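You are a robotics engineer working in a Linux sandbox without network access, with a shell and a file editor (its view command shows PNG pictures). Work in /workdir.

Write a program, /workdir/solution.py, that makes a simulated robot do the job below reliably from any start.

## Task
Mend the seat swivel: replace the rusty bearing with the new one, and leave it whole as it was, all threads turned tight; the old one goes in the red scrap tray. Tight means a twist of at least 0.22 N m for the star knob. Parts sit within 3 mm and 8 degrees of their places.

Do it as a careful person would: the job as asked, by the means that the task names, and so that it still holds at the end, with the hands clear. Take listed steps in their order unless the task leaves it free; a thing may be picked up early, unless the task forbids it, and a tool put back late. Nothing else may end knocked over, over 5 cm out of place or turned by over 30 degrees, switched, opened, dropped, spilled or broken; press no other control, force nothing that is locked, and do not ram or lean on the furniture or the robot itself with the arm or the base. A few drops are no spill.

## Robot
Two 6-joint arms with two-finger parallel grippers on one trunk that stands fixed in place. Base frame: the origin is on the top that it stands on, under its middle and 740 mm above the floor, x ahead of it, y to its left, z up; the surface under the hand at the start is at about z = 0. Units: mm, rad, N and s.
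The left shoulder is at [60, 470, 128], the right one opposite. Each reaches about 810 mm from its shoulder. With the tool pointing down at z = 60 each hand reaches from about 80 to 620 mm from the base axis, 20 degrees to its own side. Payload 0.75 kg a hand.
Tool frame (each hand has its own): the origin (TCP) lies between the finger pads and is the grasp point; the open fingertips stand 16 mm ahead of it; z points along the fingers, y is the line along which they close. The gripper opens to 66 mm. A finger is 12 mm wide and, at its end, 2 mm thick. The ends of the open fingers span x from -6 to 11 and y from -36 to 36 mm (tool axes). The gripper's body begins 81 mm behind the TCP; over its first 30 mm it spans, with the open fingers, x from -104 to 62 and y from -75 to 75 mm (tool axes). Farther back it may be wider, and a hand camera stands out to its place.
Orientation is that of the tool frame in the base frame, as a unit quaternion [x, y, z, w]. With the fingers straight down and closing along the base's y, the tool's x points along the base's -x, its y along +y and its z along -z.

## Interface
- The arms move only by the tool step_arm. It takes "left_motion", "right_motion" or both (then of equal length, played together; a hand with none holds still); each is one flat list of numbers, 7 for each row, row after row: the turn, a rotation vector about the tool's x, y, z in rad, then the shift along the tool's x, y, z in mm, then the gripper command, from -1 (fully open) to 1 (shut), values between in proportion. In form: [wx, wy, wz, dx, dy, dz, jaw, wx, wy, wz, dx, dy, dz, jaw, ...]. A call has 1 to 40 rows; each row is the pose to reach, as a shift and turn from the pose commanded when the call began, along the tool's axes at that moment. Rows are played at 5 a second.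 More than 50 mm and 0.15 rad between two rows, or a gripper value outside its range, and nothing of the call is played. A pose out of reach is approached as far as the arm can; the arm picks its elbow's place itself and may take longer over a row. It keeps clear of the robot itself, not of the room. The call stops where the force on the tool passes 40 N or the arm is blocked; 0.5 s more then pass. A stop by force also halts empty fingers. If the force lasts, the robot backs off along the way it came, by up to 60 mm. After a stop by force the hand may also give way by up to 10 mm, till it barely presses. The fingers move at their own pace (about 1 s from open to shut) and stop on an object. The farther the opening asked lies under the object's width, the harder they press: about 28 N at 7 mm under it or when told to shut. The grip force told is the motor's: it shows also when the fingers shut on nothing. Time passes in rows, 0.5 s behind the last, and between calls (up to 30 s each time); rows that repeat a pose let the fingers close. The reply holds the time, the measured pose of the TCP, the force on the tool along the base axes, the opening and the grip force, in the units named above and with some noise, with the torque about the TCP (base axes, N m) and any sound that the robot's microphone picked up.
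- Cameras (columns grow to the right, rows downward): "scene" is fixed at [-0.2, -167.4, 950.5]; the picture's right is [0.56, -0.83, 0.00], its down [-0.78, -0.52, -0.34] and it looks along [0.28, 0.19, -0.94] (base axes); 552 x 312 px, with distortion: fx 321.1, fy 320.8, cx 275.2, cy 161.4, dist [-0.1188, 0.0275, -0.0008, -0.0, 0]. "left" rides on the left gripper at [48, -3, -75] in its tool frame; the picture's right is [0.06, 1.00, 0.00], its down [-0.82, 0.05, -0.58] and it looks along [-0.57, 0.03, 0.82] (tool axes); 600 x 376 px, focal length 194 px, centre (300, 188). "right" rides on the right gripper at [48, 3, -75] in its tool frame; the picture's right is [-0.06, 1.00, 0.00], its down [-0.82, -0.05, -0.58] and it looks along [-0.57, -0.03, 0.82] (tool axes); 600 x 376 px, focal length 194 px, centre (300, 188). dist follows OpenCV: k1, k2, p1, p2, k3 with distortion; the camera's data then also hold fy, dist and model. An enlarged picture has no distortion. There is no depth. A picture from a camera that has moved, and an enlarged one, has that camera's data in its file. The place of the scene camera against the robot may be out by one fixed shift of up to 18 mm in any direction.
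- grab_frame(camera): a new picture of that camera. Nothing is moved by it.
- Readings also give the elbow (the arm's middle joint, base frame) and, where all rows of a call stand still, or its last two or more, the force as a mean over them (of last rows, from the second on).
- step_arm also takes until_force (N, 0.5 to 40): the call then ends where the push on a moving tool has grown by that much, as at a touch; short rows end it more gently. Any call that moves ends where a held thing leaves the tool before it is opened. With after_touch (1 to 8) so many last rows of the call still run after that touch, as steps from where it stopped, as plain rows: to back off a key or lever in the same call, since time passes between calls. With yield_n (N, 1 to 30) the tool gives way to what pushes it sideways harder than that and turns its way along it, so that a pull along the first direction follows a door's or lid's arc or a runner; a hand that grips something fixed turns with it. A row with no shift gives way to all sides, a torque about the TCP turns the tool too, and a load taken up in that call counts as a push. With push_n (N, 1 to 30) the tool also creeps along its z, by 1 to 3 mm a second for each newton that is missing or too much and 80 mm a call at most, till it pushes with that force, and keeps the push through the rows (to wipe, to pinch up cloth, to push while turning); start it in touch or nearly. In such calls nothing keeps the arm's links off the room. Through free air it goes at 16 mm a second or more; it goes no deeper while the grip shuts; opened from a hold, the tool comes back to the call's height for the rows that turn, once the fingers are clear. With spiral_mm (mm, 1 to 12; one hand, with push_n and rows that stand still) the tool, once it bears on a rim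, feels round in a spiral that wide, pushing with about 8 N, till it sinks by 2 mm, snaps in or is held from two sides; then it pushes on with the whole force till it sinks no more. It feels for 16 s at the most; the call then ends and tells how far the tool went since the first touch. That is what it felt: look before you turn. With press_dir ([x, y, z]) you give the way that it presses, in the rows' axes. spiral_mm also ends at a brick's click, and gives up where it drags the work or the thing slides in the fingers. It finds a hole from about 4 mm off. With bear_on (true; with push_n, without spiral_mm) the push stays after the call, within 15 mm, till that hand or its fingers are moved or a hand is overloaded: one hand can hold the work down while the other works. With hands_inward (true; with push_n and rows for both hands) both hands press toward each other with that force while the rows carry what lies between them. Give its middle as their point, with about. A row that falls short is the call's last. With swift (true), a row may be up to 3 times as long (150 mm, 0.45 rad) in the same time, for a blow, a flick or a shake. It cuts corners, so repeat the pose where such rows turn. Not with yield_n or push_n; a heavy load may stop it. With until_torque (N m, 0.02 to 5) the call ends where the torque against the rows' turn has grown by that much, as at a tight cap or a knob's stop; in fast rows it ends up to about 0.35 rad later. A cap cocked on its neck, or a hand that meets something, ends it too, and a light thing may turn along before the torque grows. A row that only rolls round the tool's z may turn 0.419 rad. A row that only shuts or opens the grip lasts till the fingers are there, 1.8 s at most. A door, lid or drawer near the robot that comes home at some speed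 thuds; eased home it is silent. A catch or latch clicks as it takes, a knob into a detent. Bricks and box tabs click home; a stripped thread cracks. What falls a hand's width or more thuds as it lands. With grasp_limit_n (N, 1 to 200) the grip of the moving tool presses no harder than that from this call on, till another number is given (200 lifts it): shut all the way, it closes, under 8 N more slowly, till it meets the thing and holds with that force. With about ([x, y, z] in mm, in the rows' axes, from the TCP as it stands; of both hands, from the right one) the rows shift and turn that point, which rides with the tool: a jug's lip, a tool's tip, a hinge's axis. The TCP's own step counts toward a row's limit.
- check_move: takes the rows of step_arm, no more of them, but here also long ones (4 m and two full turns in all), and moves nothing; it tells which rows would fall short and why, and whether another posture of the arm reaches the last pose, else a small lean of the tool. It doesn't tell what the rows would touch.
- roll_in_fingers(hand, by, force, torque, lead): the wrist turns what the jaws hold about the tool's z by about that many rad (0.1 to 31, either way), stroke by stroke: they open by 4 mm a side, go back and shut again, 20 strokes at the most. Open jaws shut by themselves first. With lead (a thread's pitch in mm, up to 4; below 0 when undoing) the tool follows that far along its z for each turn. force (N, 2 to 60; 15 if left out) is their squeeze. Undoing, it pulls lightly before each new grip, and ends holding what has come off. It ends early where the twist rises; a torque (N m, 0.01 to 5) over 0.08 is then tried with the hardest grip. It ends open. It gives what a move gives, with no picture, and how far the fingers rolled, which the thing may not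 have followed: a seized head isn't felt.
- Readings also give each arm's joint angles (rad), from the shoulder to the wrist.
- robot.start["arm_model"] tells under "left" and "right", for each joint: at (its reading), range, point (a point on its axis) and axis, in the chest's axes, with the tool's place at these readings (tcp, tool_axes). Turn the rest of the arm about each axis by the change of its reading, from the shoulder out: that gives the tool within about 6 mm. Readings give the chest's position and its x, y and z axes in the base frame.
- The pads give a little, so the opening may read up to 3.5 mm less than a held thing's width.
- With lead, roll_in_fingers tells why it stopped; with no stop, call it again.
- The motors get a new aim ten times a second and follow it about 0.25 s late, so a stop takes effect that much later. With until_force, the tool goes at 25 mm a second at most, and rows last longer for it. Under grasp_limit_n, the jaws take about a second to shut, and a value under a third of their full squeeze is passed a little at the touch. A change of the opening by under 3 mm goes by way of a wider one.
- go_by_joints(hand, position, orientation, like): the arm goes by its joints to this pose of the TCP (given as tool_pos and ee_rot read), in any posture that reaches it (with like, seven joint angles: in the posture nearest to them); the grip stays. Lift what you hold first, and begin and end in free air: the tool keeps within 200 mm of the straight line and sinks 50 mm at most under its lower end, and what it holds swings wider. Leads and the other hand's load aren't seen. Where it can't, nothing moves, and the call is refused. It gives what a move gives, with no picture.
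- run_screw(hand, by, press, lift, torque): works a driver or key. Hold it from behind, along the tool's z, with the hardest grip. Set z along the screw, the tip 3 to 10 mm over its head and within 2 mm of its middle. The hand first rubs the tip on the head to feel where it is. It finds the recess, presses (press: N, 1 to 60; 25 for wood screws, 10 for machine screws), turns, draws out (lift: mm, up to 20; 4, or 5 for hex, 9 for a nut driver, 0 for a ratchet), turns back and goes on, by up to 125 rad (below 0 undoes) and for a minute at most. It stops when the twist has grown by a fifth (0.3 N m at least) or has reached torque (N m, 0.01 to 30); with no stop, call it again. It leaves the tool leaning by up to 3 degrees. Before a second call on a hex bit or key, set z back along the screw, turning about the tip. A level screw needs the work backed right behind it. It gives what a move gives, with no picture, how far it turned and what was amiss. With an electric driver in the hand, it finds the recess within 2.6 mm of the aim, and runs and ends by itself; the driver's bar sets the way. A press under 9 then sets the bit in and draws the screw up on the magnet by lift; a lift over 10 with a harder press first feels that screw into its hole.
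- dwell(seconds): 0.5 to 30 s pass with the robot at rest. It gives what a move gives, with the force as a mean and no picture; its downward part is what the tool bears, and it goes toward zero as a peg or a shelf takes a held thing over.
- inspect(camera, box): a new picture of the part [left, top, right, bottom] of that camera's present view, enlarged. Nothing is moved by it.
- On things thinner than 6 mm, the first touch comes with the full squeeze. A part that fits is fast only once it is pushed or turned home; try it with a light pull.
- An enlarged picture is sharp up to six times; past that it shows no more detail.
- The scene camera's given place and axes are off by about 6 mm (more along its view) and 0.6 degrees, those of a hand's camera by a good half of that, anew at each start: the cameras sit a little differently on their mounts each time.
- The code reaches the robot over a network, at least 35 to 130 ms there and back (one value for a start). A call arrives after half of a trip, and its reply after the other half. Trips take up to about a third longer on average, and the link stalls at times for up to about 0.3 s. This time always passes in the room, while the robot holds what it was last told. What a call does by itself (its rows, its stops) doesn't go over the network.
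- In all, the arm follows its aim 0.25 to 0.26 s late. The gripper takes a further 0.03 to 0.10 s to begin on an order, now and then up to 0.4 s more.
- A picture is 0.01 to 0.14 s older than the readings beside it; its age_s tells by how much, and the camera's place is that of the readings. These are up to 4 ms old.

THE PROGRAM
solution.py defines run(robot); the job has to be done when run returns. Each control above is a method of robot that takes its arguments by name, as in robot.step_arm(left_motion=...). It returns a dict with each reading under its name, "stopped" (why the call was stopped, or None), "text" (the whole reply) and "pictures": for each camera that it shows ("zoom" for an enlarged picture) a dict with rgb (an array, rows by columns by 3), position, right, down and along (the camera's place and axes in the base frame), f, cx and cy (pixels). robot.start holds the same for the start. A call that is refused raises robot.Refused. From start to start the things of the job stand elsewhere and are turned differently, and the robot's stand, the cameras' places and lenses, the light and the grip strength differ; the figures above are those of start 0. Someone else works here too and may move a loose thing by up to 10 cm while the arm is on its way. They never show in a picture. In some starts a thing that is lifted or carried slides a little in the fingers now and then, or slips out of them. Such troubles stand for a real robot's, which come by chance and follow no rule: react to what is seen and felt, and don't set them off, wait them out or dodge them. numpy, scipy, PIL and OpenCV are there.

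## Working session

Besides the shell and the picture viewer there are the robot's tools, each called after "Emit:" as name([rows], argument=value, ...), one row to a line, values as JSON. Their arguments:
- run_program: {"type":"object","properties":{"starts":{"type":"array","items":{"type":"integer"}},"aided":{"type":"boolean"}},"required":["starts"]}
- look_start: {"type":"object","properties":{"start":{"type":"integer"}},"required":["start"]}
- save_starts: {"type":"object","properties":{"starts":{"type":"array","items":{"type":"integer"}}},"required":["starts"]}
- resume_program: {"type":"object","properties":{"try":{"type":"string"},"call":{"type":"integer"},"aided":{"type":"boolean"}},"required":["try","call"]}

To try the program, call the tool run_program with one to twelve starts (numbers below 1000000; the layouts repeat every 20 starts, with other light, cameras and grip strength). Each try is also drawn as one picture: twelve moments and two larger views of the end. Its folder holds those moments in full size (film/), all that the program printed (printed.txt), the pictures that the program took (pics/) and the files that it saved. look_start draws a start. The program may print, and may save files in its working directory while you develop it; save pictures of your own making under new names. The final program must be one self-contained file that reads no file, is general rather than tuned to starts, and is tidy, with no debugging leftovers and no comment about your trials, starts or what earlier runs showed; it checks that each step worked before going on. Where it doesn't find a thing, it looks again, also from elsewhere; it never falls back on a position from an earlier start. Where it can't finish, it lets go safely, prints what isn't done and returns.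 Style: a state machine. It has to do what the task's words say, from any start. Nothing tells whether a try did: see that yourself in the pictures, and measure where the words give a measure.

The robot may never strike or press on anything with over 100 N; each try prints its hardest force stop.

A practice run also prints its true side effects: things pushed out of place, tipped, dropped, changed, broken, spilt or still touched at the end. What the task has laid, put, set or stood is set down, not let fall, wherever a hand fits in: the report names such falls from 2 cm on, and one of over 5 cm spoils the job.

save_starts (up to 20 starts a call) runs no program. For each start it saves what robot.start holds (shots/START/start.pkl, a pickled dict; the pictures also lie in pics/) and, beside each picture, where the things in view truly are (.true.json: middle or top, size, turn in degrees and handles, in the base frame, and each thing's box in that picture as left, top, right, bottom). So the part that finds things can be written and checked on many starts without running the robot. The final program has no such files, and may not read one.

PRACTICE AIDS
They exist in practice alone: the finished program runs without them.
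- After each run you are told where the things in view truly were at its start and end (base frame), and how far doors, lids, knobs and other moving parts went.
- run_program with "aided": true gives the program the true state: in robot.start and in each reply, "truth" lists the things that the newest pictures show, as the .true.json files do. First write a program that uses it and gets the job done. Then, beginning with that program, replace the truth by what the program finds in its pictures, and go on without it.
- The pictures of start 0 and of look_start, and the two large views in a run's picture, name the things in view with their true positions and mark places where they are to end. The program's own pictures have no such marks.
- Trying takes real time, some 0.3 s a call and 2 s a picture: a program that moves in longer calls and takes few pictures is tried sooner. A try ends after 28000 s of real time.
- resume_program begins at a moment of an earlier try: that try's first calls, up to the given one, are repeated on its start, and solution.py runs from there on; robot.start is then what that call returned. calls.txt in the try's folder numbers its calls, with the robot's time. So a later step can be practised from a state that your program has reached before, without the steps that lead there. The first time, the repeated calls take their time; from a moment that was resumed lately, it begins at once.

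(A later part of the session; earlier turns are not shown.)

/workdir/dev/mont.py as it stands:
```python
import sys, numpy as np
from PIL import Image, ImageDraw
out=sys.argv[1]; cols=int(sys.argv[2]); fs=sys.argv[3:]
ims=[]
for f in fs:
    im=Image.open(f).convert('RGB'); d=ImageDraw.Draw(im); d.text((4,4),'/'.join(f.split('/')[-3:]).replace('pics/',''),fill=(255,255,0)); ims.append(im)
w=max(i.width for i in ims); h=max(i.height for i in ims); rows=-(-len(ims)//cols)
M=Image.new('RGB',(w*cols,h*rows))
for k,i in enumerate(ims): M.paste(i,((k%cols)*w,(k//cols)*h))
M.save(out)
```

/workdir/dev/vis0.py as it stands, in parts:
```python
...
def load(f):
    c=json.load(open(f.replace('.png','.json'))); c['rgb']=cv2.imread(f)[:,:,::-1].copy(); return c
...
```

```bash
cd /workdir && cat src/e_see.py dev/e3.py dev/dbg.py dev/replay.py
```

```text
# ---------------------------------------------------------------- finding things

def blobs(mask, least):
    count, labels, stats, centres = cv2.connectedComponentsWithStats(mask.astype(np.uint8))
    return [(centres[k], labels == k) for k in np.argsort(-stats[:, 4]) if k and stats[k, 4] >= least]


def on_plane(picture, pixels, z):
    """Where the rays through the pixels meet the level plane at that height."""
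    rays = picture.rays(pixels) @ picture.camera[:3, :3].T
    eye = picture.camera[:3, 3]
    return eye + rays * (z - eye[2]) / np.minimum(rays[..., 2:], -0.05)


def find_stand(picture):
    """The stand's pose in the camera's frame, searched for in the whole picture."""
    green = cv2.GaussianBlur((picture.rgb * picture.white) @ GREENER.astype(np.float32), (0, 0), 1) > 9
    joined = cv2.morphologyEx(green.astype(np.uint8), cv2.MORPH_CLOSE, np.ones((25, 25), np.uint8))
    blind = picture.mask(picture.hand, 4)
    edges = stand_edges([drum(26, 56, 133)])
    best = Fit(np.eye(4))
    for _, region in blobs(joined, 200)[:5]:
        spots = on_plane(picture, np.argwhere(region & green)[:, ::-1], 15.0)
        middle = (np.percentile(spots, 2, axis=0) + np.percentile(spots, 98, axis=0)) / 2
        if not (150 < middle[0] < 520 and abs(middle[1]) < 330):
            continue
        for yaw in np.arange(-6, 6) * np.pi / 12:
            guess = inv(picture.camera) @ pose(rot_z(yaw), (middle[0], middle[1], 0.0))
            steps = grid(0, 0, [-0.09, 0, 0.09], span(36, 4), span(36, 4), [-15, 0, 15])
            fit = locate(picture, edges, guess, [0.06, 0.06, 0.3, 60, 60, 25], steps, blind, 2.5, keep=1, spacing=3)
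            if fit.found > best.found and fit.share > 0.45:
                best = fit
    return best

def hand_pose(arm, place, turn=0.0, lean=0.0):
    out = np.asarray(place, float) - arm.chain.shoulder
    return pose(rot_z(np.arctan2(out[1], out[0]) + turn) @ rot([0, -lean, 0]) @ DOWN, place)

def learn(arm, picture, fit, stand):
    tool = stand @ inv(fit.frame) @ inv(arm.mount)
    lever = tool[:3, 3] - stand[:3, 3]
    slopes = np.block([[np.eye(3), np.zeros((3, 3))], [np.cross(np.eye(3), lever).T, np.eye(3)]]) @ block_diag(stand[:3, :3], stand[:3, :3])
    before = arm.tool
    arm.error.learn(arm.joints, arm.load, difference(tool, arm.read), slopes @ fit.covariance @ slopes.T)
    d = difference(tool, before); e = difference(arm.tool, arm.read)
    say('sight', arm.side, fit.found, fit.sought, 'innov', np.degrees(d[:3]), d[3:], 'err', np.degrees(e[:3]), e[3:], 'cam-read', difference(picture.read @ inv(arm.told_mount), arm.read)[3:])

def run(robot):
    arms = [Arm(robot, s) for s in ('left', 'right')]
    seen = []
    for a in arms:
        say(a.calibrate(), a.mount[:3, 3])
        pic = a.adopt(a.view); fit = find_stand(pic); W = pic.camera @ fit.frame
        level = rot_z(yaw_of(W)) @ W[:3, :3].T
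        place = a.read[:3, 3] + level @ (W[:3, 3] - a.read[:3, 3])
        seen.append((pic, fit, np.r_[place[:2], yaw_of(W)]))
    m = np.mean([s[2] for s in seen], 0); stand = pose(rot_z(m[2]), (m[0], m[1], 0)); say([s[2] for s in seen])
    for a, s in zip(arms, seen): learn(a, s[0], s[1], stand)
    arms.sort(key=lambda a: -a.chain.slack(pose(DOWN, stand[:3, 3] + [0, 0, 150])))
    M, O = arms
    S = stand[:3, 3]
    stack = [drum(26, 56, 72), SPIDER_HUB + [0, 0, 72], drum(15, 100, 110), drum(21, 120, 134)] + [b + [0, 0, 72] for b in SPIDER_ARMS]
    def sight(a, extra=[]):
        pic = a.look(apply(stand, np.r_[PLATE, STUD]), 16)
        fit = locate(pic, stand_edges(stack + extra), inv(pic.camera) @ stand, [.03] * 3 + [15] * 3, grid(0, 0, span(.03, .03), span(10, 2), span(10, 2), span(6, 6)), pic.mask(pic.hand, 5), 3.0)
        show('stand', pic, fit)
        if fit.share > .6 and fit.found > 40: learn(a, pic, fit, stand)
        pic.camera = a.tool @ a.mount
        return pic
    def status(n): say(n, 'tool', apply(inv(stand), M.tool[:3, 3]), 'tilt', np.degrees(M.tool[:2, 2]), 'cmd-read', (M.command - M.read)[:3, 3], 'F', M.force, 'w', M.opening, M.grip)
    def knob():
        pic = M.look(apply(stand, drum(30, 100, 150)), 10); best = None
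        E = [Edge(b, DARKER, 6, [KNOB_NECK] + [x for x in KNOB_LOBES if x is not b]) for b in KNOB_LOBES]
        for yaw in np.arange(6) * np.pi / 15:
            f = locate(pic, E, inv(pic.camera) @ stand @ pose(rot_z(yaw), (0, 0, 114)), [.02, .02, .3, 5, 5, 10], grid(0, 0, span(.07, .07), span(4, 1), span(4, 1), span(8, 1.5)), pic.mask(pic.hand, 5), 4., keep=1)
            if best is None or f.found > best.found: best = f
        show('knob', pic, best); K = inv(stand) @ pic.camera @ best.frame; say('knob', best.found, best.sought, K[:3, 3], np.degrees(rotvec(K)))
        return K
    O.go(hand_pose(O, [230, np.sign(O.chain.shoulder[1]) * 290, 250]))
    out = unit((S - M.chain.shoulder) * [1, 1, 0]); tan = np.cross(UP, out)
    M.go(hand_pose(M, S - 70 * out + [0, 0, 200])); sight(M)
    M.go(hand_pose(M, S + [0, 0, 165])); sight(M); knob()
    for k in (1, 1, 1, 1, -1, -1, -1, -1, -1, -1):
        M.glide(displaced(M.command, np.r_[0, 0, 0, tan * k * 1.5])); status('tan'); sight(M)
    T = hand_pose(M, S + [0, 0, 134])
    M.go(T, 15); status('down'); M.settle(T); status('settled'); sight(M); K = knob()
    T = hand_pose(M, apply(stand, K[:3, 3]) * [1, 1, 0] + [0, 0, 132]); M.settle(T); status('settled')
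    for k in range(8):
        r = M.call('roll_in_fingers', hand=M.side, by=-6.28, lead=-1.25, force=20, torque=0.6); M.command = M.read
        status('rolled'); knob()
        if M.opening < 42 and M.grip > 3: break
    M.jaw = 1.0
    def photo(n):
        status(n); M.look(apply(M.tool, drum(35, -5, 35)), 10); M.look()
    def carry(to, z, turn=0):
        p = M.tool[:3, 3].copy(); p[2] = max(p[2], z); M.go(pose(M.tool[:3, :3], p), 15); photo('lifted')
        M.go(hand_pose(M, [to[0], to[1], z], turn)); M.go(hand_pose(M, [to[0], to[1], to[2] + 25], turn)); status('low')
        M.go(hand_pose(M, [to[0], to[1], to[2] - 18], turn), 4, until_force=8); status('touch')
        M.set_jaw(66); status('open'); M.go(hand_pose(M, [to[0], to[1], 70], turn), 15); photo('over'); M.go(hand_pose(M, [to[0], to[1], 165], turn)); M.look()
    def take(z, turn=0):
        M.go(hand_pose(M, S + [0, 0, 165], turn)); sight(M); photo('above')
        T = hand_pose(M, S + [0, 0, z + 10], turn); M.go(T, 15); M.settle(T, height=4); sight(M)
        T = hand_pose(M, S + [0, 0, z], turn); M.settle(T); photo('at'); M.set_jaw(0); photo('shut')
    carry([250, -130, 24], 160); stack.pop(3)
    take(118.5); carry([200, -90, 18], 160); stack.pop(2)
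    turn = wrap(yaw_of(stand) - np.arctan2(out[1], out[0]), np.pi / 2)
    take(103, turn); carry([190, 10, 31], 170, turn); stack = stack[:1]
    take(74); carry([315, -278, 22], 160); stack = []
    M.go(hand_pose(M, S + [0, 0, 165])); sight(M); photo('bare')
    M.go(hand_pose(M, S - 70 * out + [0, 0, 140], 0, 0.4)); sight(M); M.look(apply(stand, drum(12, 50, 125)), 8)
    M.go(hand_pose(M, S - 70 * out + [0, 0, 110], 0, 0.9)); sight(M); M.look(apply(stand, drum(12, 50, 125)), 8); M.look(apply(stand, drum(10, 95, 125)), 4)
    M.go(hand_pose(M, S - 100 * out + [0, 0, 200]))
RESUME=None


# ---- development harness
import pickle as _pk, os as _os, time as _time, traceback as _tb
np.set_printoptions(precision=2, suppress=True, linewidth=200)
_LOG = []
_OUT = ['.']
def _draw(pic, fit, gamma=.7):
    im = (np.clip(pic.rgb / 255, 0, 1) ** gamma * 255).astype(np.uint8)[:, :, ::-1].copy()
    if len(fit.marks):
        for q, h in zip(*fit.marks[:2]): cv2.circle(im, tuple(np.round(q).astype(int)), 1, (0, 255, 255) if h else (0, 0, 255), -1)
    return im
_N = [0]
def show(name, pic, fit):
    _N[0] += 1
    im = _draw(pic, fit); cv2.putText(im, f'c{len(_LOG)} {name} {fit.found}/{fit.sought}', (4, 370), 0, .5, (255, 255, 0), 1)
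    cv2.imwrite(f'{_OUT[0]}/f{len(_LOG):03d}_{_N[0]:03d}_{name.replace(" ", "_")}.jpg', im, [cv2.IMWRITE_JPEG_QUALITY, 88])
def say(*a): print(f'[{len(_LOG)}]', *a)
def _pack(r):
    r = dict(r)
    r['pictures'] = {k: {**p, 'rgb': cv2.imencode('.png', np.asarray(p['rgb']))[1]} for k, p in (r.get('pictures') or {}).items()}
    return r
def _unpack(r):
    r = dict(r)
    r['pictures'] = {k: {**p, 'rgb': cv2.imdecode(p['rgb'], 1)} for k, p in r['pictures'].items()}
    return r
class _End(BaseException): pass
_STD = ('time', 'left_', 'right_', 'chest', 'left joints', 'right joints', 'taken')
class _Rec:
    def __init__(s, robot, past=None, upto=0):
        s.robot = robot; s.past = past; s.upto = upto
        s.start = _unpack(past['start']) if past else robot.start
        s.Refused = robot.Refused if robot else type('Refused', (Exception,), {})
        s.first = _pack(s.start)
    def __getattr__(s, name):
        def f(**kw):
            n = len(_LOG)
            if s.past and n < s.upto:
                nm, _, r = s.past['log'][n]
                if nm != name: print('REPLAY DIVERGES at', n + 1, nm, name); raise _End()
                _LOG.append((nm, kw, r)); r = _unpack(r)
            elif s.robot is None: raise _End()
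            else:
                r = getattr(s.robot, name)(**kw); _LOG.append((name, kw, _pack(r)))
            extra = [l for l in r['text'].split('\n') if not l.startswith(_STD) and 'times; it has' not in l]
            if extra or r['stopped']: say('  >>', name, {k: v for k, v in kw.items() if 'motion' not in k}, r['stopped'], '|', ' | '.join(extra))
            return r
        return f
_run = run
def run(robot, past=None, upto=0):
    if RESUME and robot is not None:
        past = _pk.load(open(f'/workdir/runs/{RESUME[0]}/log.pkl', 'rb')); upto = RESUME[1]
    rec = _Rec(robot, past, upto); t0 = _time.time()
    try: _run(rec)
    except _End: pass
    except Exception: _tb.print_exc(file=__import__('sys').stdout); print('CRASH')
    print('real', round(_time.time() - t0), 'cpu', round(_time.process_time()), 'calls', len(_LOG), 'pics', sum(1 for l in _LOG if l[2]['pictures']))
    if robot is not None: _pk.dump({'start': rec.first, 'log': _LOG}, open('log.pkl', 'wb'))
import sys, pickle, os, shutil, glob
run_dir = glob.glob(f'/workdir/runs/{sys.argv[1]}*')[0]
src = sys.argv[2] if len(sys.argv) > 2 else '/workdir/solution.py'
g = {}
exec(compile(open(src).read(), src, 'exec'), g)
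out = '/workdir/v/replay'; shutil.rmtree(out, ignore_errors=True); os.makedirs(out); g['_OUT'][0] = out
past = pickle.load(open(run_dir + '/log.pkl', 'rb'))
g['run'](None, past, len(past['log']))
```

```bash
cd /workdir && cut -c1-260 runs/004_start0/printed.txt | head -150; ls runs/004_start0 | head -80
```

```text
[1] True [ 48.52  -0.11 -69.48]
[2] True [ 47.22   4.54 -76.7 ]
[2] [array([333.43,  -4.93,  -0.  ]), array([330.76,  -5.46,   0.07])]
[2] sight left 108 140 innov [ 4.08 -2.39  2.07] [-5.3  -2.74  7.45] err [ 2.72 -1.61  1.71] [-0.51  4.7   5.29] cam-read [ 0. -0.  0.]
[2] sight right 108 147 innov [-3.31  0.97 -2.19] [-5.43  1.54 12.09] err [-1.93  0.65 -2.  ] [-6.25 -4.62  5.96] cam-read [ 0.  0. -0.]
[5] sight right 208 216 innov [-1.22  0.78 -0.12] [-4.71  8.55 -1.81] err [-2.94  0.79 -2.  ] [-10.16   2.63   3.44] cam-read [-0.68  1.55  0.29]
[7] sight right 204 207 innov [ 0.89 -1.26  0.06] [-3.16 -1.06 -1.17] err [-2.51  0.47 -2.1 ] [-13.72   3.25   0.37] cam-read [-0.43  1.12  0.2 ]
[8] knob 103 165 [  1.24   1.18 109.38] [ 0.32  0.01 53.97]
[9] tan tool [ -4.39   1.32 165.36] tilt [ 0.46 -0.01] cmd-read [ 2.02 -0.4  -1.06] F [-4.8 -7.3 -1.5] w 65.9 0.0
[10] sight right 204 207 innov [ 0.48 -0.81  0.05] [-2.4  -1.1  -0.27] err [-2.35  0.25 -2.1 ] [-14.44   2.95   0.3 ] cam-read [-0.93  1.01  0.4 ]
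[11] tan tool [ -5.1    1.11 165.3 ] tilt [0.68 0.16] cmd-read [ 0.72  0.25 -1.06] F [-4.9 -6.3 -2. ] w 65.9 0.1
[12] sight right 205 208 innov [ 0.37 -0.67  0.04] [-1.85 -0.98 -0.27] err [-2.25  0.11 -2.09] [-14.85   2.7    0.24] cam-read [-0.93  1.01  0.4 ]
[13] tan tool [ -5.42   0.87 165.24] tilt [0.83 0.25] cmd-read [-0.67  1.01 -1.06] F [-3.8 -6.9 -1.4] w 65.9 0.0
[14] sight right 205 208 innov [ 0.27 -0.54 -0.02] [-1.54 -0.66 -0.24] err [-2.19  0.01 -2.1 ] [-15.14   2.57   0.19] cam-read [-0.99  1.    0.3 ]
[15] tan tool [ -6.79   1.56 165.09] tilt [0.93 0.31] cmd-read [-0.87  0.97 -0.96] F [ -8.4 -14.5  -4.6] w 65.9 0.1
[16] sight right 206 209 innov [ 0.26 -0.43  0.04] [-1.03 -0.86 -0.26] err [-2.15 -0.06 -2.1 ] [-15.29   2.39   0.15] cam-read [-0.7   1.06  0.28]
[17] tan tool [ -6.95   1.53 164.83] tilt [0.99 0.35] cmd-read [ 0.43  0.11 -0.76] F [ -7.3 -13.3  -5.4] w 65.9 0.0
[18] sight right 205 209 innov [ 0.18 -0.35  0.04] [-0.8  -0.69 -0.2 ] err [-2.12 -0.09 -2.09] [-15.39   2.3    0.11] cam-read [-0.7   1.04  0.27]
[19] tan tool [ -6.74   1.82 164.51] tilt [1.19 0.33] cmd-read [ 1.42 -1.05 -0.46] F [ -6.4 -12.1  -3.2] w 65.9 0.0
[20] sight right 205 207 innov [ 0.24 -0.3  -0.03] [-1.02 -0.72 -0.29] err [-2.09 -0.13 -2.1 ] [-15.54   2.2    0.06] cam-read [-0.6   0.98  0.29]
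[21] tan tool [ -6.1    1.3  164.27] tilt [1.23 0.36] cmd-read [ 1.92 -1.4  -0.26] F [-1.  -2.4  0. ] w 65.9 0.1
[22] sight right 204 206 innov [ 0.25 -0.22 -0.05] [-0.9  -0.68 -0.06] err [-2.06 -0.16 -2.1 ] [-15.65   2.12   0.06] cam-read [-0.57  1.    0.51]
[23] tan tool [ -4.13   0.02 164.36] tilt [1.25 0.39] cmd-read [ 1.11 -0.96 -0.36] F [-2.3 -3.2  0.2] w 65.9 0.1
[24] sight right 207 209 innov [ 0.17 -0.2  -0.07] [-0.91 -0.51 -0.22] err [-2.05 -0.17 -2.11] [-15.73   2.14   0.04] cam-read [-0.74  0.87  0.21]
[25] tan tool [ -3.35  -0.73 164.04] tilt [1.26 0.4 ] cmd-read [ 1.51 -1.02 -0.06] F [-5.7 -9.3 -2.2] w 65.9 0.1
[26] sight right 203 206 innov [ 0.16 -0.2  -0.05] [-0.69 -0.38  0.01] err [-2.03 -0.18 -2.12] [-15.79   2.13   0.04] cam-read [-0.67  1.08  0.5 ]
[27] tan tool [ -2.42  -1.26 164.24] tilt [1.28 0.42] cmd-read [ 1.8  -1.28 -0.26] F [-5.7 -9.9 -3.6] w 65.9 0.2
[28] sight right 202 206 innov [ 0.15 -0.23 -0.06] [-0.76 -0.37 -0.13] err [-2.02 -0.2  -2.12] [-15.85   2.13   0.03] cam-read [-0.45  0.88  0.21]
[29] down tool [  0.37   1.14 137.01] tilt [0.33 0.24] cmd-read [-0.34 -1.1  -3.03] F [-1.8 -2.1  1.6] w 65.9 0.1
[37] settled tool [ -0.32  -0.65 126.99] tilt [-0.26 -0.55] cmd-read [-1.18 -0.66  4.41] F [ 6.1 10.   3.9] w 65.9 0.0
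[38] sight right 200 203 innov [ 0.07 -0.23  0.04] [ 0.19  0.31 -0.01] err [-2.11 -0.27 -1.95] [-15.7    2.38   0.01] cam-read [-0.71  0.77  0.16]
[39] knob 93 165 [ -0.35   0.23 109.76] [-0.04  0.36 53.81]
[47] settled tool [ -0.34   1.16 134.11] tilt [-0.07  0.24] cmd-read [ 1.19 -1.87  8.66] F [ 6.6 11.6  2. ] w 65.9 0.0
[48]   >> roll_in_fingers {'hand': 'right', 'by': -6.28, 'lead': -1.25, 'force': 20, 'torque': 0.6} the arm has no room for the strokes | fingers rolled: -2.67 | strokes: 5 | stopped: the arm has no room for the strokes
[48] rolled tool [ -1.24  -1.48 114.08] tilt [ 0.39 -0.47] cmd-read [0. 0. 0.] F [ 0.3 -1.6  0.8] w 38.4 17.5
[49] knob 86 119 [ -0.39  -1.38 110.36] [ -0.11  -0.22 -12.04]
[50]   >> step_arm {} stopped in row 5 (right hand): the force on the tool passed its limit at 40 N (the readings are from after the stop); the commanded pose is now the measured one | stops so far: 1, the hardest at 40 N | stopped in row 5 (right hand): the f
[50] lifted tool [ -3.51  -2.03 118.64] tilt [-1.31 -3.36] cmd-read [0. 0. 0.] F [12.1 19.1  5.9] w 34.7 26.8
[53]   >> step_arm {} stopped in row 17 (right hand): the force on the tool passed its limit at 40 N (the readings are from after the stop); the commanded pose is now the measured one | stops so far: 2, the hardest at 40 N | stopped in row 17 (right hand): the
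[54]   >> step_arm {} stopped in row 7 (right hand): the force on the tool passed its limit at 41 N (the readings are from after the stop); the commanded pose is now the measured one | stops so far: 3, the hardest at 41 N | stopped in row 7 (right hand): the f
[54] low tool [-29.44 -89.72 118.7 ] tilt [2.26 3.78] cmd-read [0. 0. 0.] F [-2.9 -5.1 -4.6] w 34.0 25.0
[55]   >> step_arm {'until_force': 8} stopped in row 4 (right hand): the force on the tool changed by as much as was asked; the commanded pose now lies on the row's line, as far along as the tool got | stops so far: 3, the hardest at 41 N | stopped in row 4 (r
[55] touch tool [-29.26 -89.6  118.64] tilt [2.54 4.3 ] cmd-read [0. 0. 0.] F [-3.  -4.2 -4.9] w 33.7 24.0
[56]   >> step_arm {} None | stops so far: 3, the hardest at 41 N
[56] open tool [-30.02 -90.75 119.35] tilt [2.21 3.68] cmd-read [ 0.8  1.1 -0.6] F [-5.5 -7.9 -2.8] w 65.7 0.0
[57]   >> step_arm {} None | stops so far: 3, the hardest at 41 N
[57] over tool [ -52.15 -115.25  101.31] tilt [3.93 4.46] cmd-read [-34.34  -6.73 -31.89] F [19.5 12.9 31.2] w 66.1 0.9
[60]   >> step_arm {} None | stops so far: 3, the hardest at 41 N
[62]   >> step_arm {} None | stops so far: 3, the hardest at 41 N
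[63] above tool [ -1.92   2.2  165.9 ] tilt [-0.22 -0.66] cmd-read [ 1.9  -2.26 -0.86] F [ -8.9 -14.7  -5.2] w 65.7 0.0
[66]   >> step_arm {} None | stops so far: 3, the hardest at 41 N
[67]   >> step_arm {} None | stops so far: 3, the hardest at 41 N
[69]   >> step_arm {} None | stops so far: 3, the hardest at 41 N
[70]   >> step_arm {} None | stops so far: 3, the hardest at 41 N
[71]   >> step_arm {} None | stops so far: 3, the hardest at 41 N
[72]   >> step_arm {} None | stops so far: 3, the hardest at 41 N
[73]   >> step_arm {} None | stops so far: 3, the hardest at 41 N
[74]   >> step_arm {} None | stops so far: 3, the hardest at 41 N
[75]   >> step_arm {} None | stops so far: 3, the hardest at 41 N
[76]   >> step_arm {} None | stops so far: 3, the hardest at 41 N
[76] at tool [ -0.22  -0.68 117.77] tilt [0.06 0.06] cmd-read [-0.77 -0.06 -1.47] F [3.4 5.6 2. ] w 65.7 0.0
[79]   >> step_arm {} None | stops so far: 3, the hardest at 41 N
[79] shut tool [ -0.6   -0.7  117.21] tilt [ 0.4  -0.01] cmd-read [-0.37 -0.06 -0.87] F [3.4 4.3 2.6] w 0.0 21.3
[82]   >> step_arm {} None | stops so far: 3, the hardest at 41 N
[82] lifted tool [ -1.33  -0.6  159.93] tilt [ 0.18 -0.4 ] cmd-read [ 0.71 -0.11  0.1 ] F [ -9.8 -15.4  -5.6] w 0.0 21.4
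[85]   >> step_arm {} None | stops so far: 3, the hardest at 41 N
[86]   >> step_arm {} None | stops so far: 3, the hardest at 41 N
[86] low tool [-134.35  -82.79   49.72] tilt [0.18 0.14] cmd-read [-0.45  2.36 -6.68] F [0.5 1.7 3.5] w 0.0 21.7
[87]   >> step_arm {'until_force': 8} stopped in row 11 (right hand): the force on the tool changed by as much as was asked; the commanded pose now lies on the row's line, as far along as the tool got | stops so far: 3, the hardest at 41 N | stopped in row 11 
[87] touch tool [-132.62  -80.83   17.46] tilt [0.29 0.15] cmd-read [0. 0. 0.] F [ 0.2  2.4 -0.2] w 0.0 21.2
[88]   >> step_arm {} None | stops so far: 3, the hardest at 41 N
[88] open tool [-160.21  -70.81   18.02] tilt [-0.94  0.31] cmd-read [ 27.7 -10.   -0.6] F [-11.    1.7   2.2] w 63.8 0.0
[89]   >> step_arm {} None | stops so far: 3, the hardest at 41 N
[89] over tool [-135.63  -83.24   60.71] tilt [-0.6  -1.25] cmd-read [0.81 2.83 9.38] F [ 0.9 -0.2 -5.2] w 65.9 0.0
[92]   >> step_arm {} None | stops so far: 3, the hardest at 41 N
[94]   >> step_arm {} None | stops so far: 3, the hardest at 41 N
[95] above tool [ -0.68  -0.8  165.8 ] tilt [-0.08 -0.1 ] cmd-read [ 0.68  0.81 -0.77] F [ -8.8 -13.6  -4.9] w 65.9 0.0
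[98]   >> step_arm {} None | stops so far: 3, the hardest at 41 N
[99]   >> step_arm {} None | stops so far: 3, the hardest at 41 N
[100]   >> step_arm {} None | stops so far: 3, the hardest at 41 N
[101]   >> step_arm {} None | stops so far: 3, the hardest at 41 N
[103]   >> step_arm {} None | stops so far: 3, the hardest at 41 N
[104]   >> step_arm {} None | stops so far: 3, the hardest at 41 N
[105]   >> step_arm {} None | stops so far: 3, the hardest at 41 N
[106]   >> step_arm {} None | stops so far: 3, the hardest at 41 N
[107]   >> step_arm {} None | stops so far: 3, the hardest at 41 N
[108]   >> step_arm {} None | stops so far: 3, the hardest at 41 N
[109]   >> step_arm {} None | stops so far: 3, the hardest at 41 N
[110]   >> step_arm {} None | stops so far: 3, the hardest at 41 N
[110] at tool [  0.19   1.54 107.63] tilt [0.17 0.33] cmd-read [-0.31 -3.08 -4.89] F [-1.3 -1.   2.2] w 65.9 0.0
[113]   >> step_arm {} None | stops so far: 3, the hardest at 41 N
[113] shut tool [ -0.01   0.44 105.57] tilt [0.1  0.24] cmd-read [-0.11 -1.98 -2.79] F [-2.2 -2.5  1.3] w 0.0 21.8
[116]   >> step_arm {} None | stops so far: 3, the hardest at 41 N
[116] lifted tool [  0.05   1.24 170.54] tilt [-0.01 -0.02] cmd-read [-0.1  -0.83 -0.54] F [ -9.5 -15.7  -5.4] w 0.0 21.6
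[119]   >> step_arm {} None | stops so far: 3, the hardest at 41 N
[120]   >> step_arm {} None | stops so far: 3, the hardest at 41 N
[120] low tool [-139.04   20.19   61.53] tilt [0.22 0.46] cmd-read [-2.48 -0.32 -5.56] F [0.7 2.  2.9] w 0.0 21.4
[121]   >> step_arm {'until_force': 8} None | stops so far: 3, the hardest at 41 N
[121] touch tool [-138.95   21.46   17.51] tilt [0.23 0.56] cmd-read [-2.57 -1.58 -4.57] F [0.7 1.7 3.4] w 0.0 21.8
[122]   >> step_arm {} None | stops so far: 3, the hardest at 41 N
[122] open tool [-137.57   20.54   16.11] tilt [0.15 0.46] cmd-read [-3.97 -0.68 -3.17] F [-0.4 -4.5  2.1] w 65.8 0.0
[123]   >> step_arm {} None | stops so far: 3, the hardest at 41 N
[123] over tool [-142.17   16.03   55.27] tilt [-0.3  -1.81] cmd-read [ 0.67  3.81 14.91] F [ 0.5  1.1 -5. ] w 65.9 0.2
[126]   >> step_arm {} None | stops so far: 3, the hardest at 41 N
[128]   >> step_arm {} None | stops so far: 3, the hardest at 41 N
[129] above tool [  0.78   0.74 165.45] tilt [-0.01 -0.12] cmd-read [-0.8  -0.76 -0.46] F [ -9.  -15.1  -5.5] w 65.9 0.0
[132]   >> step_arm {} None | stops so far: 3, the hardest at 41 N
[133]   >> step_arm {} None | stops so far: 3, the hardest at 41 N
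[134]   >> step_arm {} None | stops so far: 3, the hardest at 41 N
[135]   >> step_arm {} None | stops so far: 3, the hardest at 41 N
[136]   >> step_arm {} None | stops so far: 3, the hardest at 41 N
[137]   >> step_arm {} None | stops so far: 3, the hardest at 41 N
[138]   >> step_arm {} None | stops so far: 3, the hardest at 41 N
[140]   >> step_arm {} None | stops so far: 3, the hardest at 41 N
[141]   >> step_arm {} None | stops so far: 3, the hardest at 41 N
[142]   >> step_arm {} None | stops so far: 3, the hardest at 41 N
[143]   >> step_arm {} None | stops so far: 3, the hardest at 41 N
[144]   >> step_arm {} None | stops so far: 3, the hardest at 41 N
[145]   >> step_arm {} None | stops so far: 3, the hardest at 41 N
[146]   >> step_arm {} None | stops so far: 3, the hardest at 41 N
[147]   >> step_arm {} None | stops so far: 3, the hardest at 41 N
[147] at tool [ 0.62 -0.09 73.41] tilt [ 0.02 -0.11] cmd-read [ 1.13 -0.81 -0.23] F [1.7 3.4 2.1] w 65.9 0.0
[150]   >> step_arm {} None | stops so far: 3, the hardest at 41 N
[150] shut tool [ 0.72 -0.09 73.21] tilt [ 0.02 -0.11] cmd-read [ 1.03 -0.81 -0.03] F [-2.2 -3.7 -0.2] w 0.0 22.6
[153]   >> step_arm {} None | stops so far: 3, the hardest at 41 N
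[153] lifted tool [ -0.14   0.5  160.06] tilt [-0.01 -0.12] cmd-read [ 0.88 -0.58 -0.07] F [ -9.6 -16.1  -5.2] w 0.0 21.6
[156]   >> step_arm {} None | stops so far: 3, the hardest at 41 N
[157]   >> step_arm {} None | stops so far: 3, the hardest at 41 N
[157] low tool [ -25.33 -270.6    49.78] tilt [0.34 0.79] cmd-read [-0.79 -1.49 -2.84] F [1.9 0.1 4.2] w 0.0 21.9
[158]   >> step_arm {'until_force': 8} stopped in row 10 (right hand): the force on the tool changed by as much as was asked; the commanded pose now lies on the row's line, as far along as the tool got | stops so far: 3, the hardest at 41 N | stopped in row 10
[158] touch tool [ -25.12 -269.19   23.05] tilt [0.17 0.84] cmd-read [0. 0. 0.] F [ 0.3  0.8 -0.5] w 0.0 21.8
[159]   >> step_arm {} None | stops so far: 3, the hardest at 41 N
[159] open tool [ -26.4  -269.03   23.48] tilt [-0.04  0.75] cmd-read [ 1.3 -0.2 -0.4] F [0.2 1.1 0.6] w 65.9 0.1
[160]   >> step_arm {} None | stops so far: 3, the hardest at 41 N
[160] over tool [ -30.48 -274.42   63.13] tilt [-1.2  -0.87] cmd-read [4.48 2.33 6.98] F [ 0.7  0.1 -5.6] w 65.9 0.1
[163]   >> step_arm {} None | stops so far: 3, the hardest at 41 N
[165]   >> step_arm {} None | stops so far: 3, the hardest at 41 N
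[166] bare tool [ -0.6   -0.84 159.96] tilt [-0.43 -0.93] cmd-read [0.6  0.85 5.14] F [-10.4 -14.1  -5.1] w 65.9 0.0
[169]   >> step_arm {} None | stops so far: 3, the hardest at 41 N
[172]   >> step_arm {} None | stops so far: 3, the hardest at 41 N
[176]   >> step_arm {} None | stops so far: 3, the hardest at 41 N
real 275 cpu 5 calls 176 pics 70
calls.txt
f005_001_stand.jpg
f007_002_stand.jpg
f008_003_knob.jpg
f010_004_stand.jpg
f012_005_stand.jpg
f014_006_stand.jpg
f016_007_stand.jpg
f018_008_stand.jpg
f020_009_stand.jpg
f022_010_stand.jpg
f024_011_stand.jpg
f026_012_stand.jpg
f028_013_stand.jpg
f038_014_stand.jpg
f039_015_knob.jpg
f049_016_knob.jpg
f063_017_stand.jpg
f068_018_stand.jpg
f095_019_stand.jpg
f102_020_stand.jpg
f129_021_stand.jpg
f139_022_stand.jpg
f166_023_stand.jpg
f170_024_stand.jpg
f173_025_stand.jpg
film
film.png
log.pkl
pics
printed.txt
solution.py
```

View /workdir/start0/pics/000_scene.png

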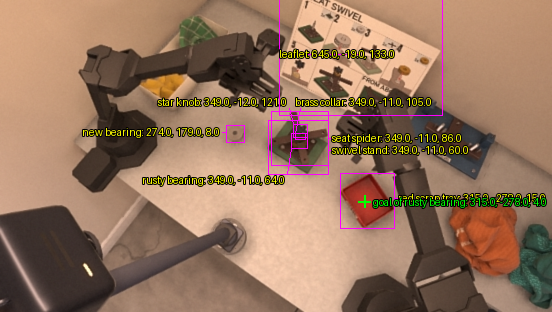

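View /workdir/start0/pics/000_right.png

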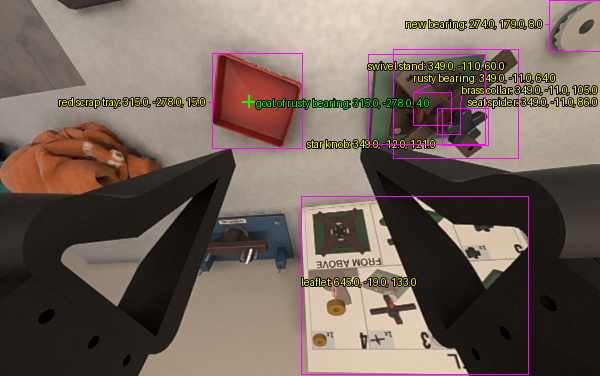

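```bash
cd /workdir && cat > dev/lg.py <<'EOF'
import sys, pickle, glob
import numpy as np
np.set_printoptions(precision=3, suppress=True, linewidth=200)
d = glob.glob(f'/workdir/runs/{sys.argv[1]}*')[0]
L = pickle.load(open(d + '/log.pkl', 'rb'))['log']
for n in map(int, sys.argv[2:]):
    nm, kw, r = L[n - 1]
    print('-----', n, nm, {k: (np.round(v, 2).tolist() if 'motion' in k else v) for k, v in kw.items()})
    print(r['text'])
EOF
python3 dev/lg.py 004 47 48 49; sed -n 40,52p runs/004_start0/calls.txt | cut -c1-200; ls runs/004_start0/film; python3 -c "
import pickle
s=pickle.load(open('shots/0/start.pkl','rb'));print(s['arm_model']['right'])"
```

```text
----- 47 step_arm {'right_motion': [0.0, 0.0, 0.0, 0.11, -0.39, 1.35, -1.0]}
time: 30.6
left_tool_pos: [232.1, 283.6, 244.8]
left_ee_rot: [0.4, 0.916, -0.029, 0.005]
left_contact_force: [1.8, -1.5, -0.1]
left_wrist_torque: [0.06, 0.0, -0.02]
left_grip_width: 65.9
left_gripper_force: 0.1
left_joint angles: [0.785, -0.365, 0.0, 1.888, 0.051, 1.592, -0.038]
left_elbow: [24.1, 506.0, 430.3]
right_tool_pos: [347.5, -6.4, 134.2]
right_ee_rot: [-0.513, 0.858, 0.019, 0.008]
right_contact_force: [6.6, 11.6, 2.0]
right_wrist_torque: [-0.17, 0.18, -0.02]
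right_grip_width: 65.9
right_gripper_force: 0.0
right_joint angles: [1.005, 0.705, 0.0, 0.813, 0.028, 1.593, -0.072]
right_elbow: [188.0, -267.0, 318.2]
right joints allow a turn about the tool's z of: [3.142, -2.967]
chest position: [-0.0, -0.1, 128.2]
chest axes: [[1.0, 0.0, 0.0], [0.0, 1.0, 0.0], [0.0, 0.0, 1.0]]
----- 48 roll_in_fingers {'hand': 'right', 'by': -6.28, 'lead': -1.25, 'force': 20, 'torque': 0.6}
time: 70.0
left_tool_pos: [232.0, 283.5, 245.1]
left_ee_rot: [0.401, 0.916, -0.031, 0.005]
left_contact_force: [0.1, -0.4, -0.3]
left_wrist_torque: [0.08, 0.03, 0.05]
left_grip_width: 65.9
left_gripper_force: 0.1
left_joint angles: [0.784, -0.367, 0.0, 1.888, 0.054, 1.59, -0.038]
left_elbow: [23.0, 506.9, 428.9]
right_tool_pos: [346.5, -8.0, 113.3]
right_ee_rot: [0.895, 0.446, 0.008, -0.013]
right_contact_force: [0.3, -1.6, 0.8]
right_wrist_torque: [0.03, 0.1, -0.02]
right_grip_width: 38.4
right_gripper_force: 17.5
right_joint angles: [1.011, 0.698, 0.0, 0.895, 0.012, 1.522, -3.058]
right_elbow: [187.1, -268.0, 319.9]
chest position: [-0.0, -0.1, 128.2]
chest axes: [[1.0, 0.0, 0.0], [0.0, 1.0, 0.0], [0.0, 0.0, 1.0]]
fingers rolled: -2.67
strokes: 5
stopped: the arm has no room for the strokes
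----- 49 inspect {'camera': 'right', 'box': [127, 85, 461, 294]}
1.80 times; it has an f, cx and cy of its own
40 25.2 s step_arm
41 25.9 s step_arm
42 26.8 s step_arm
43 27.5 s step_arm
44 28.3 s step_arm
45 29.0 s step_arm
46 29.8 s step_arm
47 30.6 s step_arm
48 70.0 s roll_in_fingers
49 70.1 s inspect
50 71.8 s step_arm
51 71.9 s inspect
52 72.0 s grab_frame
00_0s.png
01_11s.png
02_22s.png
03_70s.png
04_82s.png
05_93s.png
06_104s.png
07_118s.png
08_134s.png
09_149s.png
10_168s.png
11_177s.png
{'at': [0.86813, 0.07226, 0.0, 1.29364, 0.00157, 1.79001, 0.86341], 'range': [[-3.05433, 3.05433], [-1.81514, 1.22173], [0.0, 0.0], [0.03491, 3.10669], [-3.05433, 3.05433], [-1.8326, 2.19911], [-3.05433, 3.05433]], 'point': [[60.0, -470.0, -48.0], [60.0, -470.0, 0.0], [60.0, -470.0, 0.0], [112.4, -408.2, 295.0], [238.9, -258.7, 335.7], [302.2, -184.0, 356.0], [301.1, -185.0, 251.3]], 'axis': [[0.0, 0.0, 1.0], [-0.7631, 0.6462, 0.0], [0.0, 0.0, 0.0], [-0.7631, 0.6462, 0.0], [0.6327, 0.7472, 0.2035], [-0.7633, 0.646, 0.0016], [-0.0104, -0.0098, -0.9999]], 'slides': [False, False, False, False, False, False, False], 'tcp': [300.2, -186.0, 156.3], 'tool_axes': [[-0.9999, -0.0042, 0.0097], [-0.0043, 0.9999, -0.0098], [-0.0096, -0.0098, -0.9999]]}
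```

```bash
cd /workdir && python3 dev/mont.py v/m.png 2 runs/004_start0/f039_015_knob.jpg runs/004_start0/f049_016_knob.jpg runs/004_start0/f038_014_stand.jpg runs/004_start0/f008_003_knob.jpg
```

```text
(no output)
```

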